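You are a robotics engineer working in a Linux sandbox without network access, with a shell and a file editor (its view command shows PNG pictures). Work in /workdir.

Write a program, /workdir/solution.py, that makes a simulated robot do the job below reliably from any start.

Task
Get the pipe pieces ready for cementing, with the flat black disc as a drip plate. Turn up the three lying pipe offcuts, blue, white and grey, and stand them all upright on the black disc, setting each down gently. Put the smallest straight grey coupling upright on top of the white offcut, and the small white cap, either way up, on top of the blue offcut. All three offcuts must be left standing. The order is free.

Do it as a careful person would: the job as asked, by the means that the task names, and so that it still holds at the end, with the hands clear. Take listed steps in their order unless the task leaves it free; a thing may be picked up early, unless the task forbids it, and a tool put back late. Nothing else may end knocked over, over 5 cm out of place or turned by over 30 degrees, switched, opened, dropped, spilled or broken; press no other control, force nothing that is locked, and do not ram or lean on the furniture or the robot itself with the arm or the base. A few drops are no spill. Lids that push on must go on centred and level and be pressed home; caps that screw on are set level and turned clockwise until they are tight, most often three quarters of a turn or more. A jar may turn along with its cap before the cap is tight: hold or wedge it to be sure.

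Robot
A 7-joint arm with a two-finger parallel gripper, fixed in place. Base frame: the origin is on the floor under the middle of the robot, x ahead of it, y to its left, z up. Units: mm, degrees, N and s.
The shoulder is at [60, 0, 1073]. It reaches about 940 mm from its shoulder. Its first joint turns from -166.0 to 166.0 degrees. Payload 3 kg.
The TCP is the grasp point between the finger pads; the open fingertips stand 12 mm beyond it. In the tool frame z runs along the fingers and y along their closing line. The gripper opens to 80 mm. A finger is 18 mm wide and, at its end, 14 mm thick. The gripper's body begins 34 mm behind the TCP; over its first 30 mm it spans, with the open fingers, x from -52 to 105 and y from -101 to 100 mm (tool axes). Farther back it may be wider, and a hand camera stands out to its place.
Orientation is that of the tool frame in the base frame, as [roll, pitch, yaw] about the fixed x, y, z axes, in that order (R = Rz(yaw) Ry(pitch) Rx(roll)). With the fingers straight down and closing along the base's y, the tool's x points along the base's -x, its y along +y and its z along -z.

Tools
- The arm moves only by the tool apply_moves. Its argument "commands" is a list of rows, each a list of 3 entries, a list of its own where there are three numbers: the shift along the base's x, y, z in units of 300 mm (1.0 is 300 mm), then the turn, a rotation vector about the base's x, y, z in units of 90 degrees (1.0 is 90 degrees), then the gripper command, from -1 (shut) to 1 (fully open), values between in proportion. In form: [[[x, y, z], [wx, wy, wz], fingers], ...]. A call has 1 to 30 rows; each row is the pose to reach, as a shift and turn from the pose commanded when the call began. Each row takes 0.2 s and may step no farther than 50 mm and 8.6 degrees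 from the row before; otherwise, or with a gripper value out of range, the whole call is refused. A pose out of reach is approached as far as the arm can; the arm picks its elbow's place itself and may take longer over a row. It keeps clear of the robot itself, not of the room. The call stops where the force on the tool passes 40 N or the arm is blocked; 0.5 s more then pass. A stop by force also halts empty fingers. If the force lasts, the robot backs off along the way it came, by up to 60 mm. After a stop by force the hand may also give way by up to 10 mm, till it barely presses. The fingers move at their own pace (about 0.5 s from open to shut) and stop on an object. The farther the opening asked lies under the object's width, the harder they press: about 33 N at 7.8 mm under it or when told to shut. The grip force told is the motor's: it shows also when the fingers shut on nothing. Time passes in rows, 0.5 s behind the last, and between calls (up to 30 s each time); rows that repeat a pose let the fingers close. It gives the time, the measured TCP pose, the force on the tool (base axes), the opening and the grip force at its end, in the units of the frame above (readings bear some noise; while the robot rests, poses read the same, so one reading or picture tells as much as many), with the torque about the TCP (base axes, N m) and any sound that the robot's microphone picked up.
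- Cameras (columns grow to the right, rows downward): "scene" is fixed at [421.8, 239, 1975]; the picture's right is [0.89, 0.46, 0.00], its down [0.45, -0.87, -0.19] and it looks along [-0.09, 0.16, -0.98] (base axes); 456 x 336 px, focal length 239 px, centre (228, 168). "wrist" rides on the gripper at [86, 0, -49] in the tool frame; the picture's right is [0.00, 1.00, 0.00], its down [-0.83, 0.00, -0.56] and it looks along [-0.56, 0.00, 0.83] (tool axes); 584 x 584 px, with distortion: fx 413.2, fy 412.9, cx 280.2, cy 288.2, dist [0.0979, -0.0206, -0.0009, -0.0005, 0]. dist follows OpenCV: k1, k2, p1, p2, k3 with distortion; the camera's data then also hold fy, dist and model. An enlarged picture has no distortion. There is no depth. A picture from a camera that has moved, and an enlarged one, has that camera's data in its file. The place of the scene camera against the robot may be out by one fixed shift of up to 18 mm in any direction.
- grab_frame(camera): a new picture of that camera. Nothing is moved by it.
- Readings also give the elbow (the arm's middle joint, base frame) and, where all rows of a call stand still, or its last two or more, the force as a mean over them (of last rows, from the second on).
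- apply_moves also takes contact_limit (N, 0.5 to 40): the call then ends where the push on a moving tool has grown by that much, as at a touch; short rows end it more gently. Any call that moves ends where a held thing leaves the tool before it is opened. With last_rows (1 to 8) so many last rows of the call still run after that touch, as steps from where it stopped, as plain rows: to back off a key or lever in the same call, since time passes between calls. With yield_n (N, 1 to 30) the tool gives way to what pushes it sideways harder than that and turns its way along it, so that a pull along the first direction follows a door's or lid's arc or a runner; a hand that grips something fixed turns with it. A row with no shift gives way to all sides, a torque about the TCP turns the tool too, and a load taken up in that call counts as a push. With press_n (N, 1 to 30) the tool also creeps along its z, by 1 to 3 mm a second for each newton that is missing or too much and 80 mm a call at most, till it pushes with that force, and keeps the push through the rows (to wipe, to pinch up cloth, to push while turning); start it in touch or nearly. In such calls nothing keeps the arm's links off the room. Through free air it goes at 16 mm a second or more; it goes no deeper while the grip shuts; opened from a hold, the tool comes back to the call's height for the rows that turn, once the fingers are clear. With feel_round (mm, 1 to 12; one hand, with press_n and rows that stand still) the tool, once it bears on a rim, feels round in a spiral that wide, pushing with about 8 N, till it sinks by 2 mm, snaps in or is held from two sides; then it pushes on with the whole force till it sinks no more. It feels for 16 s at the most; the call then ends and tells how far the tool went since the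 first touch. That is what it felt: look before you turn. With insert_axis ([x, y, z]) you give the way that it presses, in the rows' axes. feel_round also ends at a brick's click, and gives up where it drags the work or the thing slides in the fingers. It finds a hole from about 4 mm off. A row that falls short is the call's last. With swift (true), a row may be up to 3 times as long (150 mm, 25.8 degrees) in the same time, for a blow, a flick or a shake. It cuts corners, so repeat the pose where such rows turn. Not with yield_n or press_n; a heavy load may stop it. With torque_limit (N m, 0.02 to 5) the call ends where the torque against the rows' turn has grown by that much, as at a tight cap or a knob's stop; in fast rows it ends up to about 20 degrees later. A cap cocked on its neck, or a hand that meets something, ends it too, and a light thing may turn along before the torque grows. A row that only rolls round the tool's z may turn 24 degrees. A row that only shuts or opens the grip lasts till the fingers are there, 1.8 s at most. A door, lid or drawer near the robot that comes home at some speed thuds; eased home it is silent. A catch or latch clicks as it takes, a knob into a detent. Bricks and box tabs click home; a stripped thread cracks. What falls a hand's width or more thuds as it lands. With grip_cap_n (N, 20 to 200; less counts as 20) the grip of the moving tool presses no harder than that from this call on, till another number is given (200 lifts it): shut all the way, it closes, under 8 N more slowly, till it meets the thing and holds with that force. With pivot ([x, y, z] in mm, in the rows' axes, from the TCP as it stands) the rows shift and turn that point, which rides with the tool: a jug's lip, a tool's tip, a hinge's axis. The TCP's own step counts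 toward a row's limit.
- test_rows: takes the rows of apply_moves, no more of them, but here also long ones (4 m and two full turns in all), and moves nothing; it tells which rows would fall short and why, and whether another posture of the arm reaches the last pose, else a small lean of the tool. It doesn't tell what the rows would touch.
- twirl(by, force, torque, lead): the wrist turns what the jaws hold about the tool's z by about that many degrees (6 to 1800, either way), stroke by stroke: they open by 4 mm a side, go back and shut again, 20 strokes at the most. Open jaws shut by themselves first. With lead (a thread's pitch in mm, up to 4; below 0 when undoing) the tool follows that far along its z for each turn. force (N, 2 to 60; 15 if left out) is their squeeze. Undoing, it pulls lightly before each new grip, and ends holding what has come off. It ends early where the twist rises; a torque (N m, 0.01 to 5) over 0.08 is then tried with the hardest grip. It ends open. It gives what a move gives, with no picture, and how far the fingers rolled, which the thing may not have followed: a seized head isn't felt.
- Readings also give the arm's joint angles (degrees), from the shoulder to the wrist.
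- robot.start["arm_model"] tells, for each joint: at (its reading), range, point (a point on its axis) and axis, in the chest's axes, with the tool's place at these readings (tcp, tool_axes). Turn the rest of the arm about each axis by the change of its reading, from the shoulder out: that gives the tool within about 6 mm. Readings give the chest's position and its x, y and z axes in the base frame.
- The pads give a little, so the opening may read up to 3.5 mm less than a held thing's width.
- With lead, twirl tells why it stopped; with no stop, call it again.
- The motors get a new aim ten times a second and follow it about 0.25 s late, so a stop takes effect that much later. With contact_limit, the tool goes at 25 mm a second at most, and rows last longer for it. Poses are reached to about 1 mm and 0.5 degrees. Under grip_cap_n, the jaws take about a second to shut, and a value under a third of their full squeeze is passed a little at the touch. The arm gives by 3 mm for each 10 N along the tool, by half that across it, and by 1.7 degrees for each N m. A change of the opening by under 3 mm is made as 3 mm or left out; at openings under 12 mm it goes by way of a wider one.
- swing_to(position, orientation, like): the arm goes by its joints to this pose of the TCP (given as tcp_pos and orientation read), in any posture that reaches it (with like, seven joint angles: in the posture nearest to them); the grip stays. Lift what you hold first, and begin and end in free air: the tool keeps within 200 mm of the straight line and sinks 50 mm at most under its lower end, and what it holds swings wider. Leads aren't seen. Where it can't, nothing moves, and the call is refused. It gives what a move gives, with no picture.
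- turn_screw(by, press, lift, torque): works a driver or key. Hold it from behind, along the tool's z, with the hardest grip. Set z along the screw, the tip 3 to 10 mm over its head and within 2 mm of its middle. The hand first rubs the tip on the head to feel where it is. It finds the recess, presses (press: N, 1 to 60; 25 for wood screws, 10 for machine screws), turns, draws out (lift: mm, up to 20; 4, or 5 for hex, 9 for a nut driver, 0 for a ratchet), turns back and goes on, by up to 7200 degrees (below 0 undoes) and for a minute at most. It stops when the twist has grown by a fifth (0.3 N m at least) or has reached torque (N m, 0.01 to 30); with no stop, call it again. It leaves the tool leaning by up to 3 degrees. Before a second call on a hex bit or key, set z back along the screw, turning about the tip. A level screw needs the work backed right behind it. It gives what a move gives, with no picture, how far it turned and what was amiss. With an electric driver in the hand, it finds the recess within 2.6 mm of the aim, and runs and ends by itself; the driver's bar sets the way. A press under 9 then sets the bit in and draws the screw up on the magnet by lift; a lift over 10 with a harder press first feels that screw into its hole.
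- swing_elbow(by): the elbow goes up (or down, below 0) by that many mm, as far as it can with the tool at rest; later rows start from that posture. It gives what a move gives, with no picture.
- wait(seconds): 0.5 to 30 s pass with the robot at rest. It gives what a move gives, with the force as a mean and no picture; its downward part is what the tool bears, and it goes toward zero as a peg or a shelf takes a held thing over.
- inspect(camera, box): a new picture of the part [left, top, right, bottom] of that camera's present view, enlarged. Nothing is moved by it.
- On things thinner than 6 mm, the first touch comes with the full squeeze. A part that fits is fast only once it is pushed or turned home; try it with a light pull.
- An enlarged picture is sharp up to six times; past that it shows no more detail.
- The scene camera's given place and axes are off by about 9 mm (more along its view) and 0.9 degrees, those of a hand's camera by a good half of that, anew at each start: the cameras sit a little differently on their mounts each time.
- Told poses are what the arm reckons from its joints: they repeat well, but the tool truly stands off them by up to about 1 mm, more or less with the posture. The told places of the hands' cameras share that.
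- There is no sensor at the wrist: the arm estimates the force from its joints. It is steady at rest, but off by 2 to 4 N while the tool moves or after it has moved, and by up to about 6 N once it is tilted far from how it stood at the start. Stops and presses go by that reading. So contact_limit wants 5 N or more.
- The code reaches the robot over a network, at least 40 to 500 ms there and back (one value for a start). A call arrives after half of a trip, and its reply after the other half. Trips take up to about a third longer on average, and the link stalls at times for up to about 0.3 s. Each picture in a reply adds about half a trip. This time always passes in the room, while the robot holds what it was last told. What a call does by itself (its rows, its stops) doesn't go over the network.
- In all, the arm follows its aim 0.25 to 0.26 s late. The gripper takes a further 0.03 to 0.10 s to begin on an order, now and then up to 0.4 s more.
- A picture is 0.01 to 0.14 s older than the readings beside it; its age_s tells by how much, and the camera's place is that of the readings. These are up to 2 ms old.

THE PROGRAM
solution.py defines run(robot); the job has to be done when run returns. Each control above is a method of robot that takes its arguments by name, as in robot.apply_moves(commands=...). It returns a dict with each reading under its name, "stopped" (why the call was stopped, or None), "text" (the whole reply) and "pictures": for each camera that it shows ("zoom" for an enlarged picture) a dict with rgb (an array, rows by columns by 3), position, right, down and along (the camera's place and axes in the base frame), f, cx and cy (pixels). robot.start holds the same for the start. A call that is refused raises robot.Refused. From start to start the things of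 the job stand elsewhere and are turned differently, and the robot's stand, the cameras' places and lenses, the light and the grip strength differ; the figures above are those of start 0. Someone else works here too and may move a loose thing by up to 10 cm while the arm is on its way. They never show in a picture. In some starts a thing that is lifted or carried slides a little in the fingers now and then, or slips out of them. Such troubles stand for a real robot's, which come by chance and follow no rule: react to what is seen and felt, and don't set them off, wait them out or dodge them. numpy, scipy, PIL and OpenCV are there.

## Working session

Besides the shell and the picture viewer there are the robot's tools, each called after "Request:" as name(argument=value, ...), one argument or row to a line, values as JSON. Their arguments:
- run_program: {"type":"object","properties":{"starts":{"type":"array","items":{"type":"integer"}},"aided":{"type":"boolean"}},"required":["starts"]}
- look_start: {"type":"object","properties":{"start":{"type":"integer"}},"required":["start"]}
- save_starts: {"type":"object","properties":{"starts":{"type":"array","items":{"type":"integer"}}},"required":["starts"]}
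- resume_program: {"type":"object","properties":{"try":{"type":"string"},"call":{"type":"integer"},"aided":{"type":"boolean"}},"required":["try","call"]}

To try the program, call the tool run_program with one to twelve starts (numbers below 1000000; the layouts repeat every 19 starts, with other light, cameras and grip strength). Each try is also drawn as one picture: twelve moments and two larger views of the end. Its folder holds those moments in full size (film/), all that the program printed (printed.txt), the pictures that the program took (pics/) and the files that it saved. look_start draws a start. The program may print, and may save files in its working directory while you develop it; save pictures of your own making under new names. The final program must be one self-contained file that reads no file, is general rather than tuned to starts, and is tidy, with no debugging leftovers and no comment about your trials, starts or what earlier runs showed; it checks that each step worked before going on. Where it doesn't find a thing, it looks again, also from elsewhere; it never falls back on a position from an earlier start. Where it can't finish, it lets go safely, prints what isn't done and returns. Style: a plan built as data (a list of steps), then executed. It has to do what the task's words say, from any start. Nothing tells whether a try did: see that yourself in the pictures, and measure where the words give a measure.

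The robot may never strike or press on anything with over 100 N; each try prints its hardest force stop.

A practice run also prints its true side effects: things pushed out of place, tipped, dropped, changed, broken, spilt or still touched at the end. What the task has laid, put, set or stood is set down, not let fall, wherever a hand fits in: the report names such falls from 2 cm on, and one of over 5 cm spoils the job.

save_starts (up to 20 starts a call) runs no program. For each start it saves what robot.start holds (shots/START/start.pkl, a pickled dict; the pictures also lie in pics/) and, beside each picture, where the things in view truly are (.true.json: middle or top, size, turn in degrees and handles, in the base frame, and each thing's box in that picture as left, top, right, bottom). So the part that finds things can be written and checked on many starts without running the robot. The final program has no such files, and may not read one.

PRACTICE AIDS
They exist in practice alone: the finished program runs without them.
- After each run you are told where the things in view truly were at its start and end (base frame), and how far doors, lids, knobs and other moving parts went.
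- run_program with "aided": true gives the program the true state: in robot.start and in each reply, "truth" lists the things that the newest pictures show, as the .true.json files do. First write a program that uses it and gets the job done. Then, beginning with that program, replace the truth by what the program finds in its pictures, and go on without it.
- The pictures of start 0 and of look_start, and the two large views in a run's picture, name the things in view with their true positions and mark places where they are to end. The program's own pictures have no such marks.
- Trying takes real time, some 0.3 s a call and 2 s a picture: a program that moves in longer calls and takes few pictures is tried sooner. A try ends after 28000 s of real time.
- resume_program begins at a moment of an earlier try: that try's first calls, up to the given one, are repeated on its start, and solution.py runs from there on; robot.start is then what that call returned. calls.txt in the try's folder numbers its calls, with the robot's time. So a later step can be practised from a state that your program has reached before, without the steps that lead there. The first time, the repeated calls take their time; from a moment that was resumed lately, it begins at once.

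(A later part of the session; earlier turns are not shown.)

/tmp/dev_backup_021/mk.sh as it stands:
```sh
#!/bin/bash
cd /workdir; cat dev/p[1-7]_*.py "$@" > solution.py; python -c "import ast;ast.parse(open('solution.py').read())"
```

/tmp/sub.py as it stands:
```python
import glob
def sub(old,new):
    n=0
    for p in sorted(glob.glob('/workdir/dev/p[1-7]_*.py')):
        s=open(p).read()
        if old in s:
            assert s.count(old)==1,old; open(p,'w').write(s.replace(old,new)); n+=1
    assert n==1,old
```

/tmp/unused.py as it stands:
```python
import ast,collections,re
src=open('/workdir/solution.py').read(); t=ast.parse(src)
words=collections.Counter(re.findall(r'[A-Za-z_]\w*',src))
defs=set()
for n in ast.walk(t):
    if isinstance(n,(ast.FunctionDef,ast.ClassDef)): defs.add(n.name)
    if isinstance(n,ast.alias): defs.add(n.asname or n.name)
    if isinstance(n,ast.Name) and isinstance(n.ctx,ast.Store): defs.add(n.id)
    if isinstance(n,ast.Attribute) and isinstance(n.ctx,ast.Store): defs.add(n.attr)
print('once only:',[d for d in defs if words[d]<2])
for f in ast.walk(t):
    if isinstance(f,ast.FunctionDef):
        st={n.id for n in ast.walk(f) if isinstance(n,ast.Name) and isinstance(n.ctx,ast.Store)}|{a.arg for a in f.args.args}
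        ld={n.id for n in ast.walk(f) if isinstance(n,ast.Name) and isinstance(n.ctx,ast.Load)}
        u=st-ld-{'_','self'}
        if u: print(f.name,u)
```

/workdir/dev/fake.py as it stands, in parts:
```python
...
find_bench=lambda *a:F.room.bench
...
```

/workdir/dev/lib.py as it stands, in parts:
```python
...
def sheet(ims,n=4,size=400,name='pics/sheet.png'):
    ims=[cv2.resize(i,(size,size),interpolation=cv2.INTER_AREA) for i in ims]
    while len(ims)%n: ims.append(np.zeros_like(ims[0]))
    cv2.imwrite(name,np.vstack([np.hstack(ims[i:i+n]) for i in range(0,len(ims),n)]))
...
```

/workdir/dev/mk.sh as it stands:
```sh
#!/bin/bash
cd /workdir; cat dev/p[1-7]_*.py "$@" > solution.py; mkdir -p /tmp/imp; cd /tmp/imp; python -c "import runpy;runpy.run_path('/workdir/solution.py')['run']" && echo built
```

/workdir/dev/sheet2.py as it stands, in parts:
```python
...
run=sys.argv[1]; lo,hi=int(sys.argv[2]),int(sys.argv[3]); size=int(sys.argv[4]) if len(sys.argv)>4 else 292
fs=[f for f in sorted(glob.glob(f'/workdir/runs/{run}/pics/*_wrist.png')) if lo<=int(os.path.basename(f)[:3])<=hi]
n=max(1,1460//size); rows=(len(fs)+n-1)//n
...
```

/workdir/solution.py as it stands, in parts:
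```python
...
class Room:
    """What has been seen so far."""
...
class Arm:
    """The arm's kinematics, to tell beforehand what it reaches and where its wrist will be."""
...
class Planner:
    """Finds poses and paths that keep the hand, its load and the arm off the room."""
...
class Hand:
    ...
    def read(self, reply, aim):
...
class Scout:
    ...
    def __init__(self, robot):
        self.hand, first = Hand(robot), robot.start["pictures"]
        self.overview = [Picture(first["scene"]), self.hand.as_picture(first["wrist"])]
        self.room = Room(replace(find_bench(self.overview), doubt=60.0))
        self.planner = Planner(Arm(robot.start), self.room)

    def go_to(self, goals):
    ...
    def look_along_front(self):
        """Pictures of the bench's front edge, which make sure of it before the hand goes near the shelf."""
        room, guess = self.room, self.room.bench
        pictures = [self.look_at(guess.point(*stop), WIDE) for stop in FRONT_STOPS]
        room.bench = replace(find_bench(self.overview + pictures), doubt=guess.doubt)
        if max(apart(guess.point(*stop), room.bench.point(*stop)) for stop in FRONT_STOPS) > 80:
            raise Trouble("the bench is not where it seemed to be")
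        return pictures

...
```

Request:
run_program(
  starts=[525],
  aided=true,
)

```text
start 525: the program ran to its end; ended at 99 s after 66 calls; force stops 0; side effects: none; picture: runs/059_start525/film.png
truly, at the start (base frame, mm): pipe offcut middle [510.0, -110.0, 875.0], turned -90.0 degrees; reactor disc middle [684.0, -300.0, 863.0], turned 41.0 degrees; pipe coupling middle [581.0, 351.0, 884.0], turned 179.0 degrees; pipe offcut middle [520.0, -280.0, 875.0], turned -90.0 degrees; pipe offcut middle [495.0, -450.0, 875.0], turned -90.0 degrees; end cap middle [425.0, 19.0, 868.0], turned 79.0 degrees; parts tray middle [620.0, 220.0, 915.0], turned -177.0 degrees; pipe coupling middle [591.0, 279.0, 892.0], turned -176.0 degrees; pipe elbow middle [686.0, 145.0, 883.0], turned -167.0 degrees; pipe coupling middle [523.0, 340.0, 887.0], turned -166.0 degrees; pipe elbow middle [688.0, 238.0, 880.0], turned 177.0 degrees; small parts bin middle [875.0, 120.0, 1200.0], turned -180.0 degrees; pipe elbow middle [674.0, 344.0, 877.0], turned -171.0 degrees; cable gland middle [875.0, -100.0, 1219.0], turned 123.0 degrees; small parts bin middle [875.0, -100.0, 1230.0], turned -180.0 degrees
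truly, at the end (base frame, mm): pipe offcut middle [510.0, -110.0, 875.0], turned -90.0 degrees; reactor disc middle [684.0, -300.0, 863.0], turned 41.0 degrees; pipe coupling middle [581.0, 351.0, 884.0], turned 179.0 degrees; pipe offcut middle [520.0, -280.0, 875.0], turned -90.0 degrees; pipe offcut middle [495.0, -450.0, 875.0], turned -90.0 degrees; end cap middle [425.0, 19.0, 868.0], turned 79.0 degrees; parts tray middle [620.0, 220.0, 915.0], turned -177.0 degrees; pipe elbow middle [686.0, 145.0, 883.0], turned -167.0 degrees; pipe coupling middle [591.0, 279.0, 892.0], turned -176.0 degrees; pipe coupling middle [523.0, 340.0, 887.0], turned -166.0 degrees; pipe elbow middle [688.0, 238.0, 880.0], turned 177.0 degrees; pipe elbow middle [674.0, 344.0, 877.0], turned -171.0 degrees
first Bench(yaw=np.float64(0.0), front=np.float64(352.0), top=860.0, doubt=60.0, low_from=-inf) forced to Bench(yaw=np.float64(39.0), front=np.float64(277.0), top=860.0, doubt=60.0, low_from=-inf)
Trying again: the bench is not where it seemed to be.
[True] Bench(yaw=np.float64(0.10000000000000409), front=np.float64(380.0), top=860.0, doubt=10.0, low_from=np.float64(10.452096619489112)) Tray(centre=array([620.05652217, 219.53463323, 860.        ]), yaw=np.float64(3.004049604410721), doubt=0.0)
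{'blue offcut': array([ 494., -451.,  875.]), 'white offcut': array([ 510., -111.,  875.]), 'black disc': array([ 684., -301.,  864.]), 'smallest coupling': array([581., 350., 884.]), 'middle coupling': array([522., 339., 887.]), 'large coupling': array([590., 279., 892.]), 'grey offcut': array([ 519., -281.,  875.]), 'white cap': array([424.,  18., 868.])}
Not done: the grey offcut is not seen standing on the black disc.
Not done: the white offcut is not seen standing on the black disc.
Not done: the blue offcut is not seen standing on the black disc.
Not done: the smallest coupling is not seen standing on the white offcut.
Not done: the white cap is not seen standing on the blue offcut.
```

```bash
cd /workdir; python - <<'E'
exec(open('/tmp/sub.py').read())
sub('''        self.room = Room(replace(find_bench(self.overview), doubt=60.0))
        self.planner = Planner(Arm(robot.start), self.room)
''','''        self.room = Room(self.rough_bench())
        self.planner = Planner(Arm(robot.start), self.room)

    def rough_bench(self, *pictures):
        return replace(find_bench([*self.overview, *pictures]), doubt=60.0)
''')
sub('''        room.bench = replace(find_bench(self.overview + pictures), doubt=guess.doubt)
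''','''        room.bench = self.rough_bench(*pictures)
''')
E
dev/mk.sh; awk 'length>120' solution.py; python /tmp/unused.py; python dev/fake.py 40 3; cp solution.py dev/solution_run060.py; md5sum solution.py; tail -15 solution.py; free -m
```

```text
built
once only: []
40 OK   calls 230 tests 37 swings 1 minj6 17 cpu 13 [] ['moved grey offcut'] {}
41 OK   calls 238 tests 41 swings 0 minj6 13 cpu 19 [] ['slip smallest coupling', 'slip white cap'] {}
42 OK   calls 166 tests 29 swings 0 minj6 13 cpu 9 [] ['moved grey offcut'] {}
c538ddf8d40eb77e00f46aa037dea75a  solution.py
                return


def run(robot):
    job = Job(robot, PLAN)
    try:
        job.work()
    except Exception as error:                              # whatever it was, leave the room safe
        print(f"Stopped early: {error!r}.")
    if job.hand.held is not None:
        with suppress(Trouble):
            job.let_go()
    for step in PLAN:
        if not job.is_done(step) or step.thing in job.room.doubtful:
            print(f"Not done: the {step.thing.name} is not seen standing on the {step.base.name}.")
               total        used        free      shared  buff/cache   available
Mem:            3984         357        3232          13         628        3626
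Swap:              0           0           0
```

Request:
run_program(
  starts=[537,538,539,540,541],
)

```text
start 537: the program ran to its end; ended at 2270 s after 1257 calls; force stops 0; side effects: coupling tipped; picture: runs/060_start537/film.png
truly, at the start (base frame, mm): pipe offcut middle [438.0, 283.0, 875.0], turned -45.0 degrees; reactor disc middle [767.0, 320.0, 863.0], turned 17.0 degrees; pipe coupling middle [163.0, 659.0, 884.0], turned -136.0 degrees; pipe offcut middle [566.0, 170.0, 875.0], turned -45.0 degrees; pipe offcut middle [668.0, 32.0, 875.0], turned -45.0 degrees; end cap middle [608.0, 100.0, 868.0], turned 81.0 degrees; parts tray middle [283.0, 594.0, 915.0], turned -132.0 degrees; pipe coupling middle [220.0, 615.0, 892.0], turned -131.0 degrees; pipe coupling middle [129.0, 610.0, 887.0], turned -121.0 degrees; pipe elbow middle [382.0, 588.0, 883.0], turned -122.0 degrees; pipe elbow middle [319.0, 655.0, 880.0], turned -138.0 degrees; small parts bin middle [534.0, 704.0, 1200.0], turned -135.0 degrees
truly, at the end (base frame, mm): pipe offcut middle [731.0, 348.0, 917.0], turned 126.0 degrees; reactor disc middle [767.0, 320.0, 863.0], turned 17.0 degrees; pipe coupling middle [464.0, 327.0, 874.0], turned 100.0 degrees; pipe offcut middle [793.0, 333.0, 907.0], turned 9.0 degrees; pipe offcut middle [762.0, 277.0, 932.0], turned 21.0 degrees; end cap middle [762.0, 279.0, 1005.0], turned 2.0 degrees; thread tape middle [845.0, 392.0, 1212.0], turned -19.0 degrees; small parts bin middle [845.0, 392.0, 1230.0], turned -135.0 degrees; flare nut middle [767.0, 470.0, 1214.0], turned 101.0 degrees; small parts bin middle [767.0, 470.0, 1230.0], turned -135.0 degrees; cable gland middle [689.0, 548.0, 1219.0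], turned 168.0 degrees; small parts bin middle [689.0, 548.0, 1230.0], turned -135.0 degrees
Trying again: the white offcut is no longer in the fingers.
Trying again: the smallest coupling is no longer in the fingers.
Trying again: the smallest coupling has slid too far in the fingers.
Trying again: the smallest coupling is no longer in the fingers.
Trying again: the smallest coupling is still out of the fingers' reach.
Trying again: the smallest coupling is still out of the fingers' reach.
The print on the smallest coupling does not show, so its way up is a guess.
Trying again: the smallest coupling is still out of the fingers' reach.
The print on the smallest coupling does not show, so its way up is a guess.
Trying again: the smallest coupling is still out of the fingers' reach.
The print on the smallest coupling does not show, so its way up is a guess.
Trying again: the smallest coupling is no longer in the fingers.
Trying again: the smallest coupling is no longer in the fingers.
Not done: the smallest coupling is not seen standing on the white offcut.

start 538: the program ran to its end; ended at 486 s after 322 calls; force stops 0; side effects: none; picture: runs/060_start538/film.png
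truly, at the start (base frame, mm): pipe offcut middle [474.0, 247.0, 875.0], turned -45.0 degrees; reactor disc middle [692.0, 298.0, 863.0], turned 99.0 degrees; pipe coupling middle [198.0, 623.0, 884.0], turned -136.0 degrees; pipe offcut middle [601.0, 134.0, 875.0], turned -45.0 degrees; pipe offcut middle [704.0, -4.0, 875.0], turned -45.0 degrees; end cap middle [521.0, 76.0, 868.0], turned 74.0 degrees
truly, at the end (base frame, mm): pipe offcut middle [652.0, 321.0, 917.0], turned -2.0 degrees; reactor disc middle [692.0, 298.0, 863.0], turned 99.0 degrees; pipe coupling middle [654.0, 320.0, 987.0], turned 137.0 degrees; pipe offcut middle [714.0, 316.0, 907.0], turned -46.0 degrees; pipe offcut middle [688.0, 255.0, 932.0], turned -129.0 degrees; end cap middle [689.0, 256.0, 1005.0], turned 3.0 degrees; small parts bin middle [725.0, 513.0, 1230.0], turned -135.0 degrees; thread tape middle [569.0, 668.0, 1182.0], turned 169.0 degrees; small parts bin middle [569.0, 668.0, 1200.0], turned -135.0 degrees; pipe elbow middle [418.0, 553.0, 883.0], turned -122.0 degrees
Trying again: the views for the camera's calibration disagree.
Trying again: the grey offcut is no longer in the fingers.

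start 539: the program ran to its end; ended at 510 s after 311 calls; force stops 0; side effects: none; picture: runs/060_start539/film.png
truly, at the start (base frame, mm): pipe offcut middle [560.0, -110.0, 875.0], turned -90.0 degrees; reactor disc middle [914.0, -189.0, 863.0], turned -174.0 degrees; pipe coupling middle [631.0, 350.0, 884.0], turned 178.0 degrees; pipe offcut middle [570.0, -280.0, 875.0], turned -90.0 degrees; pipe offcut middle [545.0, -450.0, 875.0], turned -90.0 degrees; end cap middle [578.0, -355.0, 868.0], turned 81.0 degrees
truly, at the end (base frame, mm): pipe offcut middle [901.0, -146.0, 917.0], turned -55.0 degrees; reactor disc middle [914.0, -189.0, 863.0], turned -174.0 degrees; pipe coupling middle [902.0, -148.0, 987.0], turned 65.0 degrees; pipe offcut middle [944.0, -195.0, 907.0], turned -95.0 degrees; pipe offcut middle [887.0, -217.0, 932.0], turned -35.0 degrees; end cap middle [888.0, -216.0, 1005.0], turned -95.0 degrees; cable gland middle [925.0, -100.0, 1219.0], turned 123.0 degrees; small parts bin middle [925.0, -100.0, 1230.0], turned 180.0 degrees; flare nut middle [925.0, -210.0, 1214.0], turned 56.0 degrees; small parts bin middle [925.0, -210.0, 1230.0], turned 180.0 degrees; thread tape middle [925.0, -320.0, 1212.0], turned -64.0 degrees; small parts bin middle [925.0, -320.0, 1230.0], turned 180.0 degrees; small parts bin middle [925.0, 120.0, 1200.0], turned 180.0 degrees; thread tape middle [925.0, 120.0, 1182.0], turned 124.0 degrees; small parts bin middle [925.0, 230.0, 1200.0], turned 180.0 degrees; flare nut middle [925.0, 230.0, 1184.0], turned 160.0 degrees
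Trying again: the grey offcut is no longer in the fingers.
Trying again: the arm fell short of a pose.

start 540: the program ran to its end; ended at 438 s after 264 calls; force stops 0; side effects: none; picture: runs/060_start540/film.png
truly, at the start (base frame, mm): pipe offcut middle [509.0, 283.0, 875.0], turned -45.0 degrees; reactor disc middle [824.0, 199.0, 863.0], turned 44.0 degrees; pipe coupling middle [233.0, 659.0, 884.0], turned -136.0 degrees; pipe offcut middle [636.0, 170.0, 875.0], turned -45.0 degrees; pipe offcut middle [739.0, 32.0, 875.0], turned -45.0 degrees; end cap middle [550.0, 124.0, 868.0], turned -113.0 degrees
truly, at the end (base frame, mm): pipe offcut middle [793.0, 229.0, 917.0], turned -28.0 degrees; reactor disc middle [824.0, 199.0, 863.0], turned 44.0 degrees; pipe coupling middle [794.0, 228.0, 987.0], turned 128.0 degrees; pipe offcut middle [853.0, 206.0, 907.0], turned 0.0 degrees; pipe offcut middle [813.0, 156.0, 932.0], turned 12.0 degrees; end cap middle [813.0, 156.0, 1005.0], turned 154.0 degrees; thread tape middle [916.0, 392.0, 1212.0], turned -19.0 degrees; small parts bin middle [916.0, 392.0, 1230.0], turned -135.0 degrees; flare nut middle [838.0, 470.0, 1214.0], turned 101.0 degrees; small parts bin middle [838.0, 470.0, 1230.0], turned -135.0 degrees
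Trying again: the blue offcut is no longer in the fingers.

start 541: the program ran to its end; ended at 420 s after 234 calls; force stops 0; side effects: none; picture: runs/060_start541/film.png
truly, at the start (base frame, mm): pipe offcut middle [438.0, 283.0, 875.0], turned -45.0 degrees; reactor disc middle [805.0, 151.0, 863.0], turned 18.0 degrees; pipe coupling middle [163.0, 659.0, 884.0], turned -136.0 degrees; pipe offcut middle [566.0, 170.0, 875.0], turned -45.0 degrees; pipe offcut middle [668.0, 32.0, 875.0], turned -45.0 degrees; end cap middle [575.0, 363.0, 868.0], turned -31.0 degrees
truly, at the end (base frame, mm): pipe offcut middle [774.0, 187.0, 917.0], turned -15.0 degrees; reactor disc middle [805.0, 151.0, 863.0], turned 18.0 degrees; pipe coupling middle [776.0, 187.0, 987.0], turned 126.0 degrees; pipe offcut middle [834.0, 158.0, 907.0], turned -5.0 degrees; pipe offcut middle [787.0, 109.0, 932.0], turned 8.0 degrees; end cap middle [789.0, 111.0, 1005.0], turned -96.0 degrees; thread tape middle [845.0, 392.0, 1212.0], turned -19.0 degrees; small parts bin middle [845.0, 392.0, 1230.0], turned -135.0 degrees; flare nut middle [767.0, 470.0, 1214.0], turned 101.0 degrees; small parts bin middle [767.0, 470.0, 1230.0], turned -135.0 degrees; cable gland middle [689.0, 548.0, 1219.0], turned 168.0 degrees; small parts bin middle [689.0, 548.0, 1230.0], turned -135.0 degrees
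```

View /workdir/runs/060_start537/film.png

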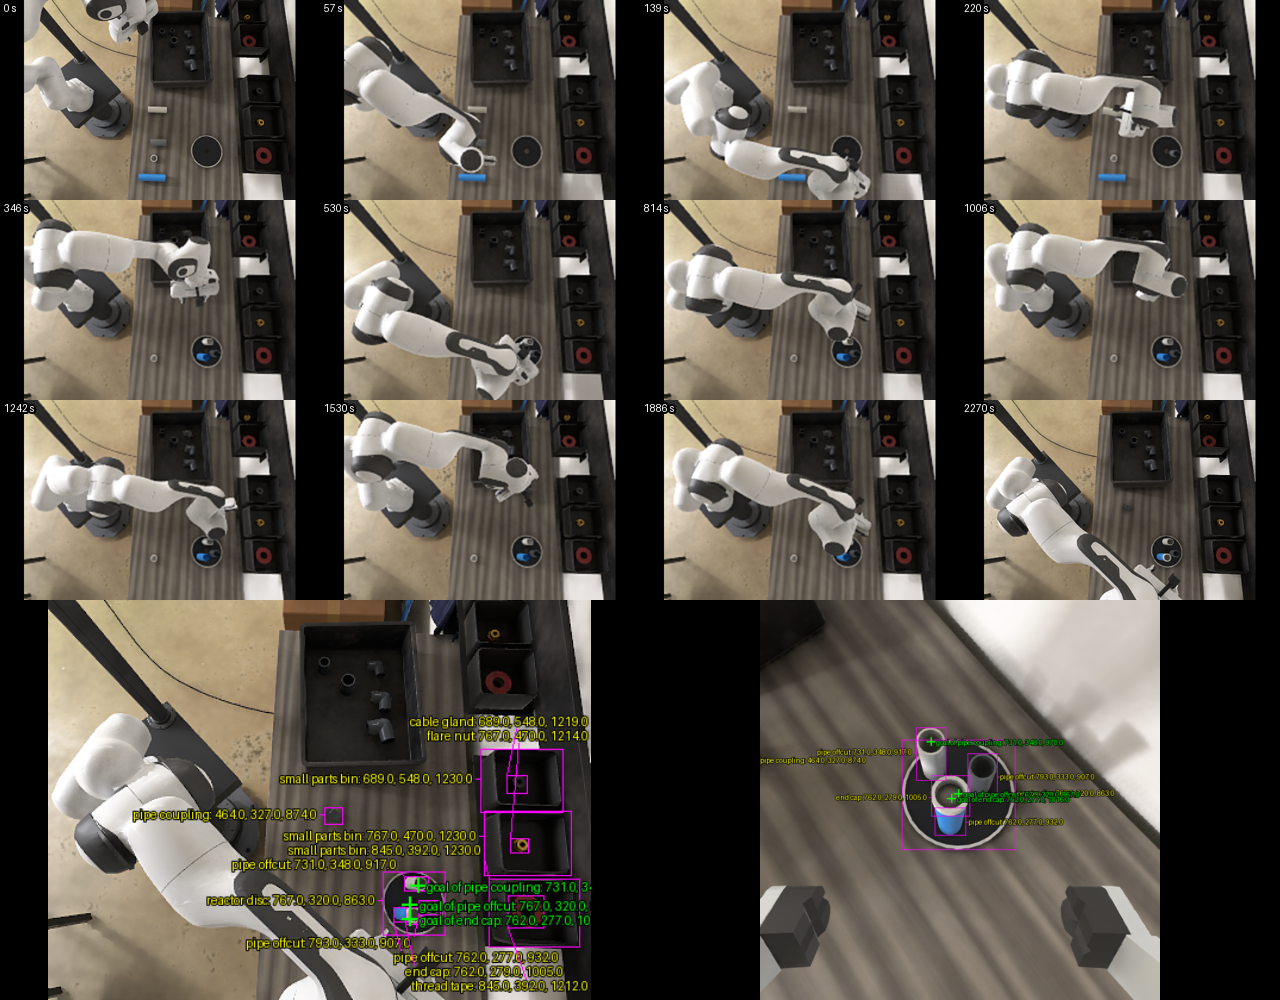

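```bash
cd /workdir; head -5 runs/060_start537/calls.txt | cut -c1-250; wc -l runs/060_start537/calls.txt; ls runs/060_start537; ls runs/060_start537/pics | wc -l; cat dev/rep.py | head -70; cat dev/spy.py
```

```text
1 0.6 s test_rows
2 2.8 s apply_moves
3 4.0 s wait
4 4.2 s grab_frame
5 4.6 s test_rows
1257 runs/060_start537/calls.txt
calls.txt
film
film.png
pics
printed.txt
solution.py
380
# rep.py RUNS.. : weak spots in the logs
import sys,re,numpy as np
for run in sys.argv[1:]:
    tag='';pic='';out=[];t0=0;slow=[]
    for l in open(run+'/moves.txt'):
        w=l.split()
        if not w: continue
        if w[0]=='PIC': pic=w[1]; tag=' '.join(w[2:]).replace(' offcut','').replace('smallest ','')
        elif w[0] in('SIGHT','LOAD'):
            s=float(re.search(r's=([\d.]+)',l)[1]); e=re.search(r'err \[(.*?)\]',l); e=np.array(e[1].split(),float) if e else np.zeros(3)
            name=' '.join(w[1:3]).replace(' offcut','').replace('smallest ','')
            if w[0]=='LOAD':
                if s<0.47 or np.linalg.norm(e[:2])>3: out.append(f'{pic} [{tag}] LOAD {name} s={s} err={e}')
            elif w[4]=='no' and name.split()[-1] in tag or w[4]=='YES' and (np.linalg.norm(e[:2])>3 and 'disc' not in name or s<(0.46 if w[3]=='loose' else 0.54)):
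                out.append(f'{pic} [{tag}] {name} '+' '.join(w[3:9])+f' err={e}')
        elif w[0] in('TROUBLE','TEST','RAKE'): out.append(l.strip()[:120])
        elif w[0]=='SOLVE' and float(w[-1])>2.6: out.append(l.strip())
    print('==',run); [print('  ',o) for o,p in zip(out,['']+out) if o!=p]


# ---- development hook: logs only, the job never sees the truth
import pickle, time, traceback
_NAMES={(32,100):WHITE,(32,80):GREY,(32,130):BLUE,(34,16):CAP,(28,39):COUPLING,(33,46):MIDDLE_COUPLING,(40,56):LARGE_COUPLING,(150,6):DISC}
LIMIT=1800
CALLS=open('moves.txt','w',buffering=1)
def say(*a): print(*a,file=CALLS)
def pk(t): return (t.kind.name,t.centre,t.axis)
class Spy:
    def __init__(s,robot): s.r=robot; s.start=robot.start; s.Refused=robot.Refused; s.truth={}; s.note(robot.start); s.log=[]; s.tag=[]; s.t=0
    def note(s,r):
        for t in r.get('truth',[]):
            k='size' in t and _NAMES.get((int(t['size'][0]),int(t['size'][2])))
            if k:
                o=s.truth.get(k.name); h=getattr(s,'__dict__').get('job') and s.job.hand.held
                if o and np.linalg.norm(np.array(o['centre'])-t['centre'])>4 and not (h and h.kind==k): say('  TRUTH moved',k.name,o['centre'],'->',t['centre'],t['tilt'])
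                s.truth[k.name]=t
            if t['name']=='parts tray':
                o=s.truth.get('tray')
                if o and np.linalg.norm(np.array(o['centre'])-t['centre'])>4: say('  TRUTH moved tray',o['centre'],'->',t['centre'])
                s.truth['tray']=t
    def __getattr__(s,n):
        def f(**k):
            if s.t>LIMIT: raise RuntimeError('practice time limit')
            r=getattr(s.r,n)(**k)
            if n=='test_rows':
                if 'would fall short' in r: say('   TEST',r['text'][:300].replace('\n',' '))
                return r
            s.note(r)
            if n=='grab_frame':
                j=s.job; say(f'  PIC {len(s.log)}','/'.join(s.tag))
                s.log.append(dict(data=r['pictures']['wrist'],last=s.last,truth=dict(s.truth),held=j.hand.held and pk(j.hand.held),tag='/'.join(s.tag),mount=j.hand.mount,
                                  room=dict(tubes=[pk(t) for t in j.room.tubes.values()],doubtful=[k.name for k in j.room.doubtful],bench=j.room.bench.__dict__,tray=j.room.tray and j.room.tray.__dict__,warmth=j.room.warmth),sights=[]))
            else:
                s.last={a:r[a] for a in ('tcp_pos','orientation','grip_width','joint angles')}; s.t=r['time_s']
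                if n!='wait': say('    ',r['time_s'],len(k['commands']) if 'commands' in k else n,r['tcp_pos'],r['orientation'],r['force'],r['grip_width'],np.round(r['joint angles']).astype(int).tolist(),r['stopped'] or '',[(a,r[a]) for a in r if a not in ('stopped','text','time_s','tcp_pos','orientation','force','ft_torque','grip_width','grip_force','joint angles','elbow',"joints allow a turn about the tool's z of",'chest position','chest axes','truth','pictures','mean force')] or '')
            return r
        return f
def _tagged(name):
    inner=getattr(Job,name)
    def f(s,*a,**k):
        spy=s.hand.robot; label=name+''.join(' '+x.name for x in a if isinstance(x,Kind))+''.join(' '+x.thing.name for x in a if isinstance(x,Step))
        spy.tag.append(label); say('>',spy.t,'/'.join(spy.tag))
        try:
            r=inner(s,*a,**k)
            if name in ('choose_grip','choose_askew_grip'): say('  GRIP',r and (r[0],r[1][0].round()))
            if name in ('read_way_up','find') and a[0]==COUPLING: say('  WAY',s.room.tubes[COUPLING].way,s.room.tubes[COUPLING].axis.round(2),{x:spy.truth.get(COUPLING.name,{}).get(x) for x in ('tilt','yaw')})
            if name=='choose_blocker': say('  BLOCKER',r and r.name)
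            if name=='choose_rake': say('  RAKE',r[0][0].round(),r[1].round(),r[2:])
            if name=='calibrate': say('  MOUNT',s.hand.mount.round(2))
            if name=='survey': say('  ROOM',s.room.bench,s.room.tray,{k.name:t.centre.round(1).tolist() for k,t in s.room.tubes.items()},len(s.room.elbows),s.room.span,s.room.warmth)
            return r
        except Trouble as e:
            say('  TROUBLE',e); raise
        finally: spy.tag.pop()
    setattr(Job,name,f)
for _n in ('survey','calibrate','find','choose_grip','choose_blocker','let_go','read_way_up','rake','choose_rake','pick','set_down','put_aside','recover'): _tagged(_n)
_refit,_fit_load,_solve,_sight,_colour=refit,fit_load,solve_mount,Job.sight,has_its_colour
LAST={}
def refit(*a): LAST['fit']=_refit(*a); LAST['col']=None; return LAST['fit']
def has_its_colour(*a): LAST['col']=bool(_colour(*a)); return LAST['col']
def _err(tube):
    t=SPY.truth.get(tube.kind.name)
    return '' if t is None else f"err {(tube.centre-t['centre']).round(1)} tilt {np.degrees(np.arccos(np.clip(tube.axis[2],-1,1))):.0f}/{t['tilt']}"
def sight(s,picture,tube,reach,strict=False):
    r=_sight(s,picture,tube,reach,strict); f=LAST['fit']; SPY.log[-1]['sights'].append(pk(f.tube))
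    say(f"  SIGHT {tube.kind.name} {'strict' if strict else 'loose'} {'YES' if r else 'no' if r is False else 'unseen'} s={f.support:.2f} e={f.ends:.2f} sh={f.share:.2f} col={LAST['col']} shift={(f.tube.centre-tube.centre).round(1)}",_err(f.tube)); return r
Job.sight=sight
def fit_load(picture,held):
    f=_fit_load(picture,held); b=f.tube.in_base(*picture.hand[:2]); SPY.log[-1]['sights'].append(pk(b))
    say(f"  LOAD {held.kind.name} s={f.support:.2f} change={(f.tube.centre-held.centre).round(1)} {np.degrees(np.arccos(min(1,f.tube.axis@held.axis))):.1f}",_err(b)); return f
_marks=print_side
def print_side(*a):
    r=_marks(*a); say('  MARKS',r); return r
def solve_mount(*a):
    r=_solve(*a); say('  SOLVE',r[0].round(2),r[1].round(1),round(r[2],2)); return r
_run=run
def run(robot):
    global SPY
    SPY=spy=Spy(robot); init=Job.__init__
    def keep(s,*a): spy.job=s; s.hand=Hand(spy); init(s,*a)
    Job.__init__=keep
    try: _run(spy)
    finally:
        say('END',spy.t); print('robot time',spy.t,'pictures',len(spy.log)); pickle.dump(spy.log,open('log.pkl','wb'))
```

```bash
cd /workdir; cat > dev/sheet3.py <<'E'
"""python dev/sheet3.py RUN first last [n size]: the run's wrist pictures between two call numbers, labelled"""
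import sys,glob,cv2,numpy as np,json
run,a,b=sys.argv[1],int(sys.argv[2]),int(sys.argv[3]); n=int(sys.argv[4]) if len(sys.argv)>4 else 7; size=int(sys.argv[5]) if len(sys.argv)>5 else 260
T={int(l.split()[0]):l.split()[1] for l in open(run+'/calls.txt')}
F=sorted((int(f.split('/')[-1].split('_')[0]),f) for f in glob.glob(run+'/pics/*_wrist.png'))
ims=[]
for k,f in F:
    if a<=k<=b:
        im=cv2.resize(cv2.imread(f),(size,size),interpolation=cv2.INTER_AREA); cv2.putText(im,f'{k} {T.get(k,"")}',(3,14),0,.5,(0,255,255),1,cv2.LINE_AA); ims.append(im)
print(len(ims))
while len(ims)%n: ims.append(np.zeros_like(ims[0]))
cv2.imwrite('/tmp/sheet.png',np.vstack([np.hstack(ims[i:i+n]) for i in range(0,len(ims),n)]))
E
python dev/sheet3.py runs/060_start537 195 500 8 240
```

```text
46
```

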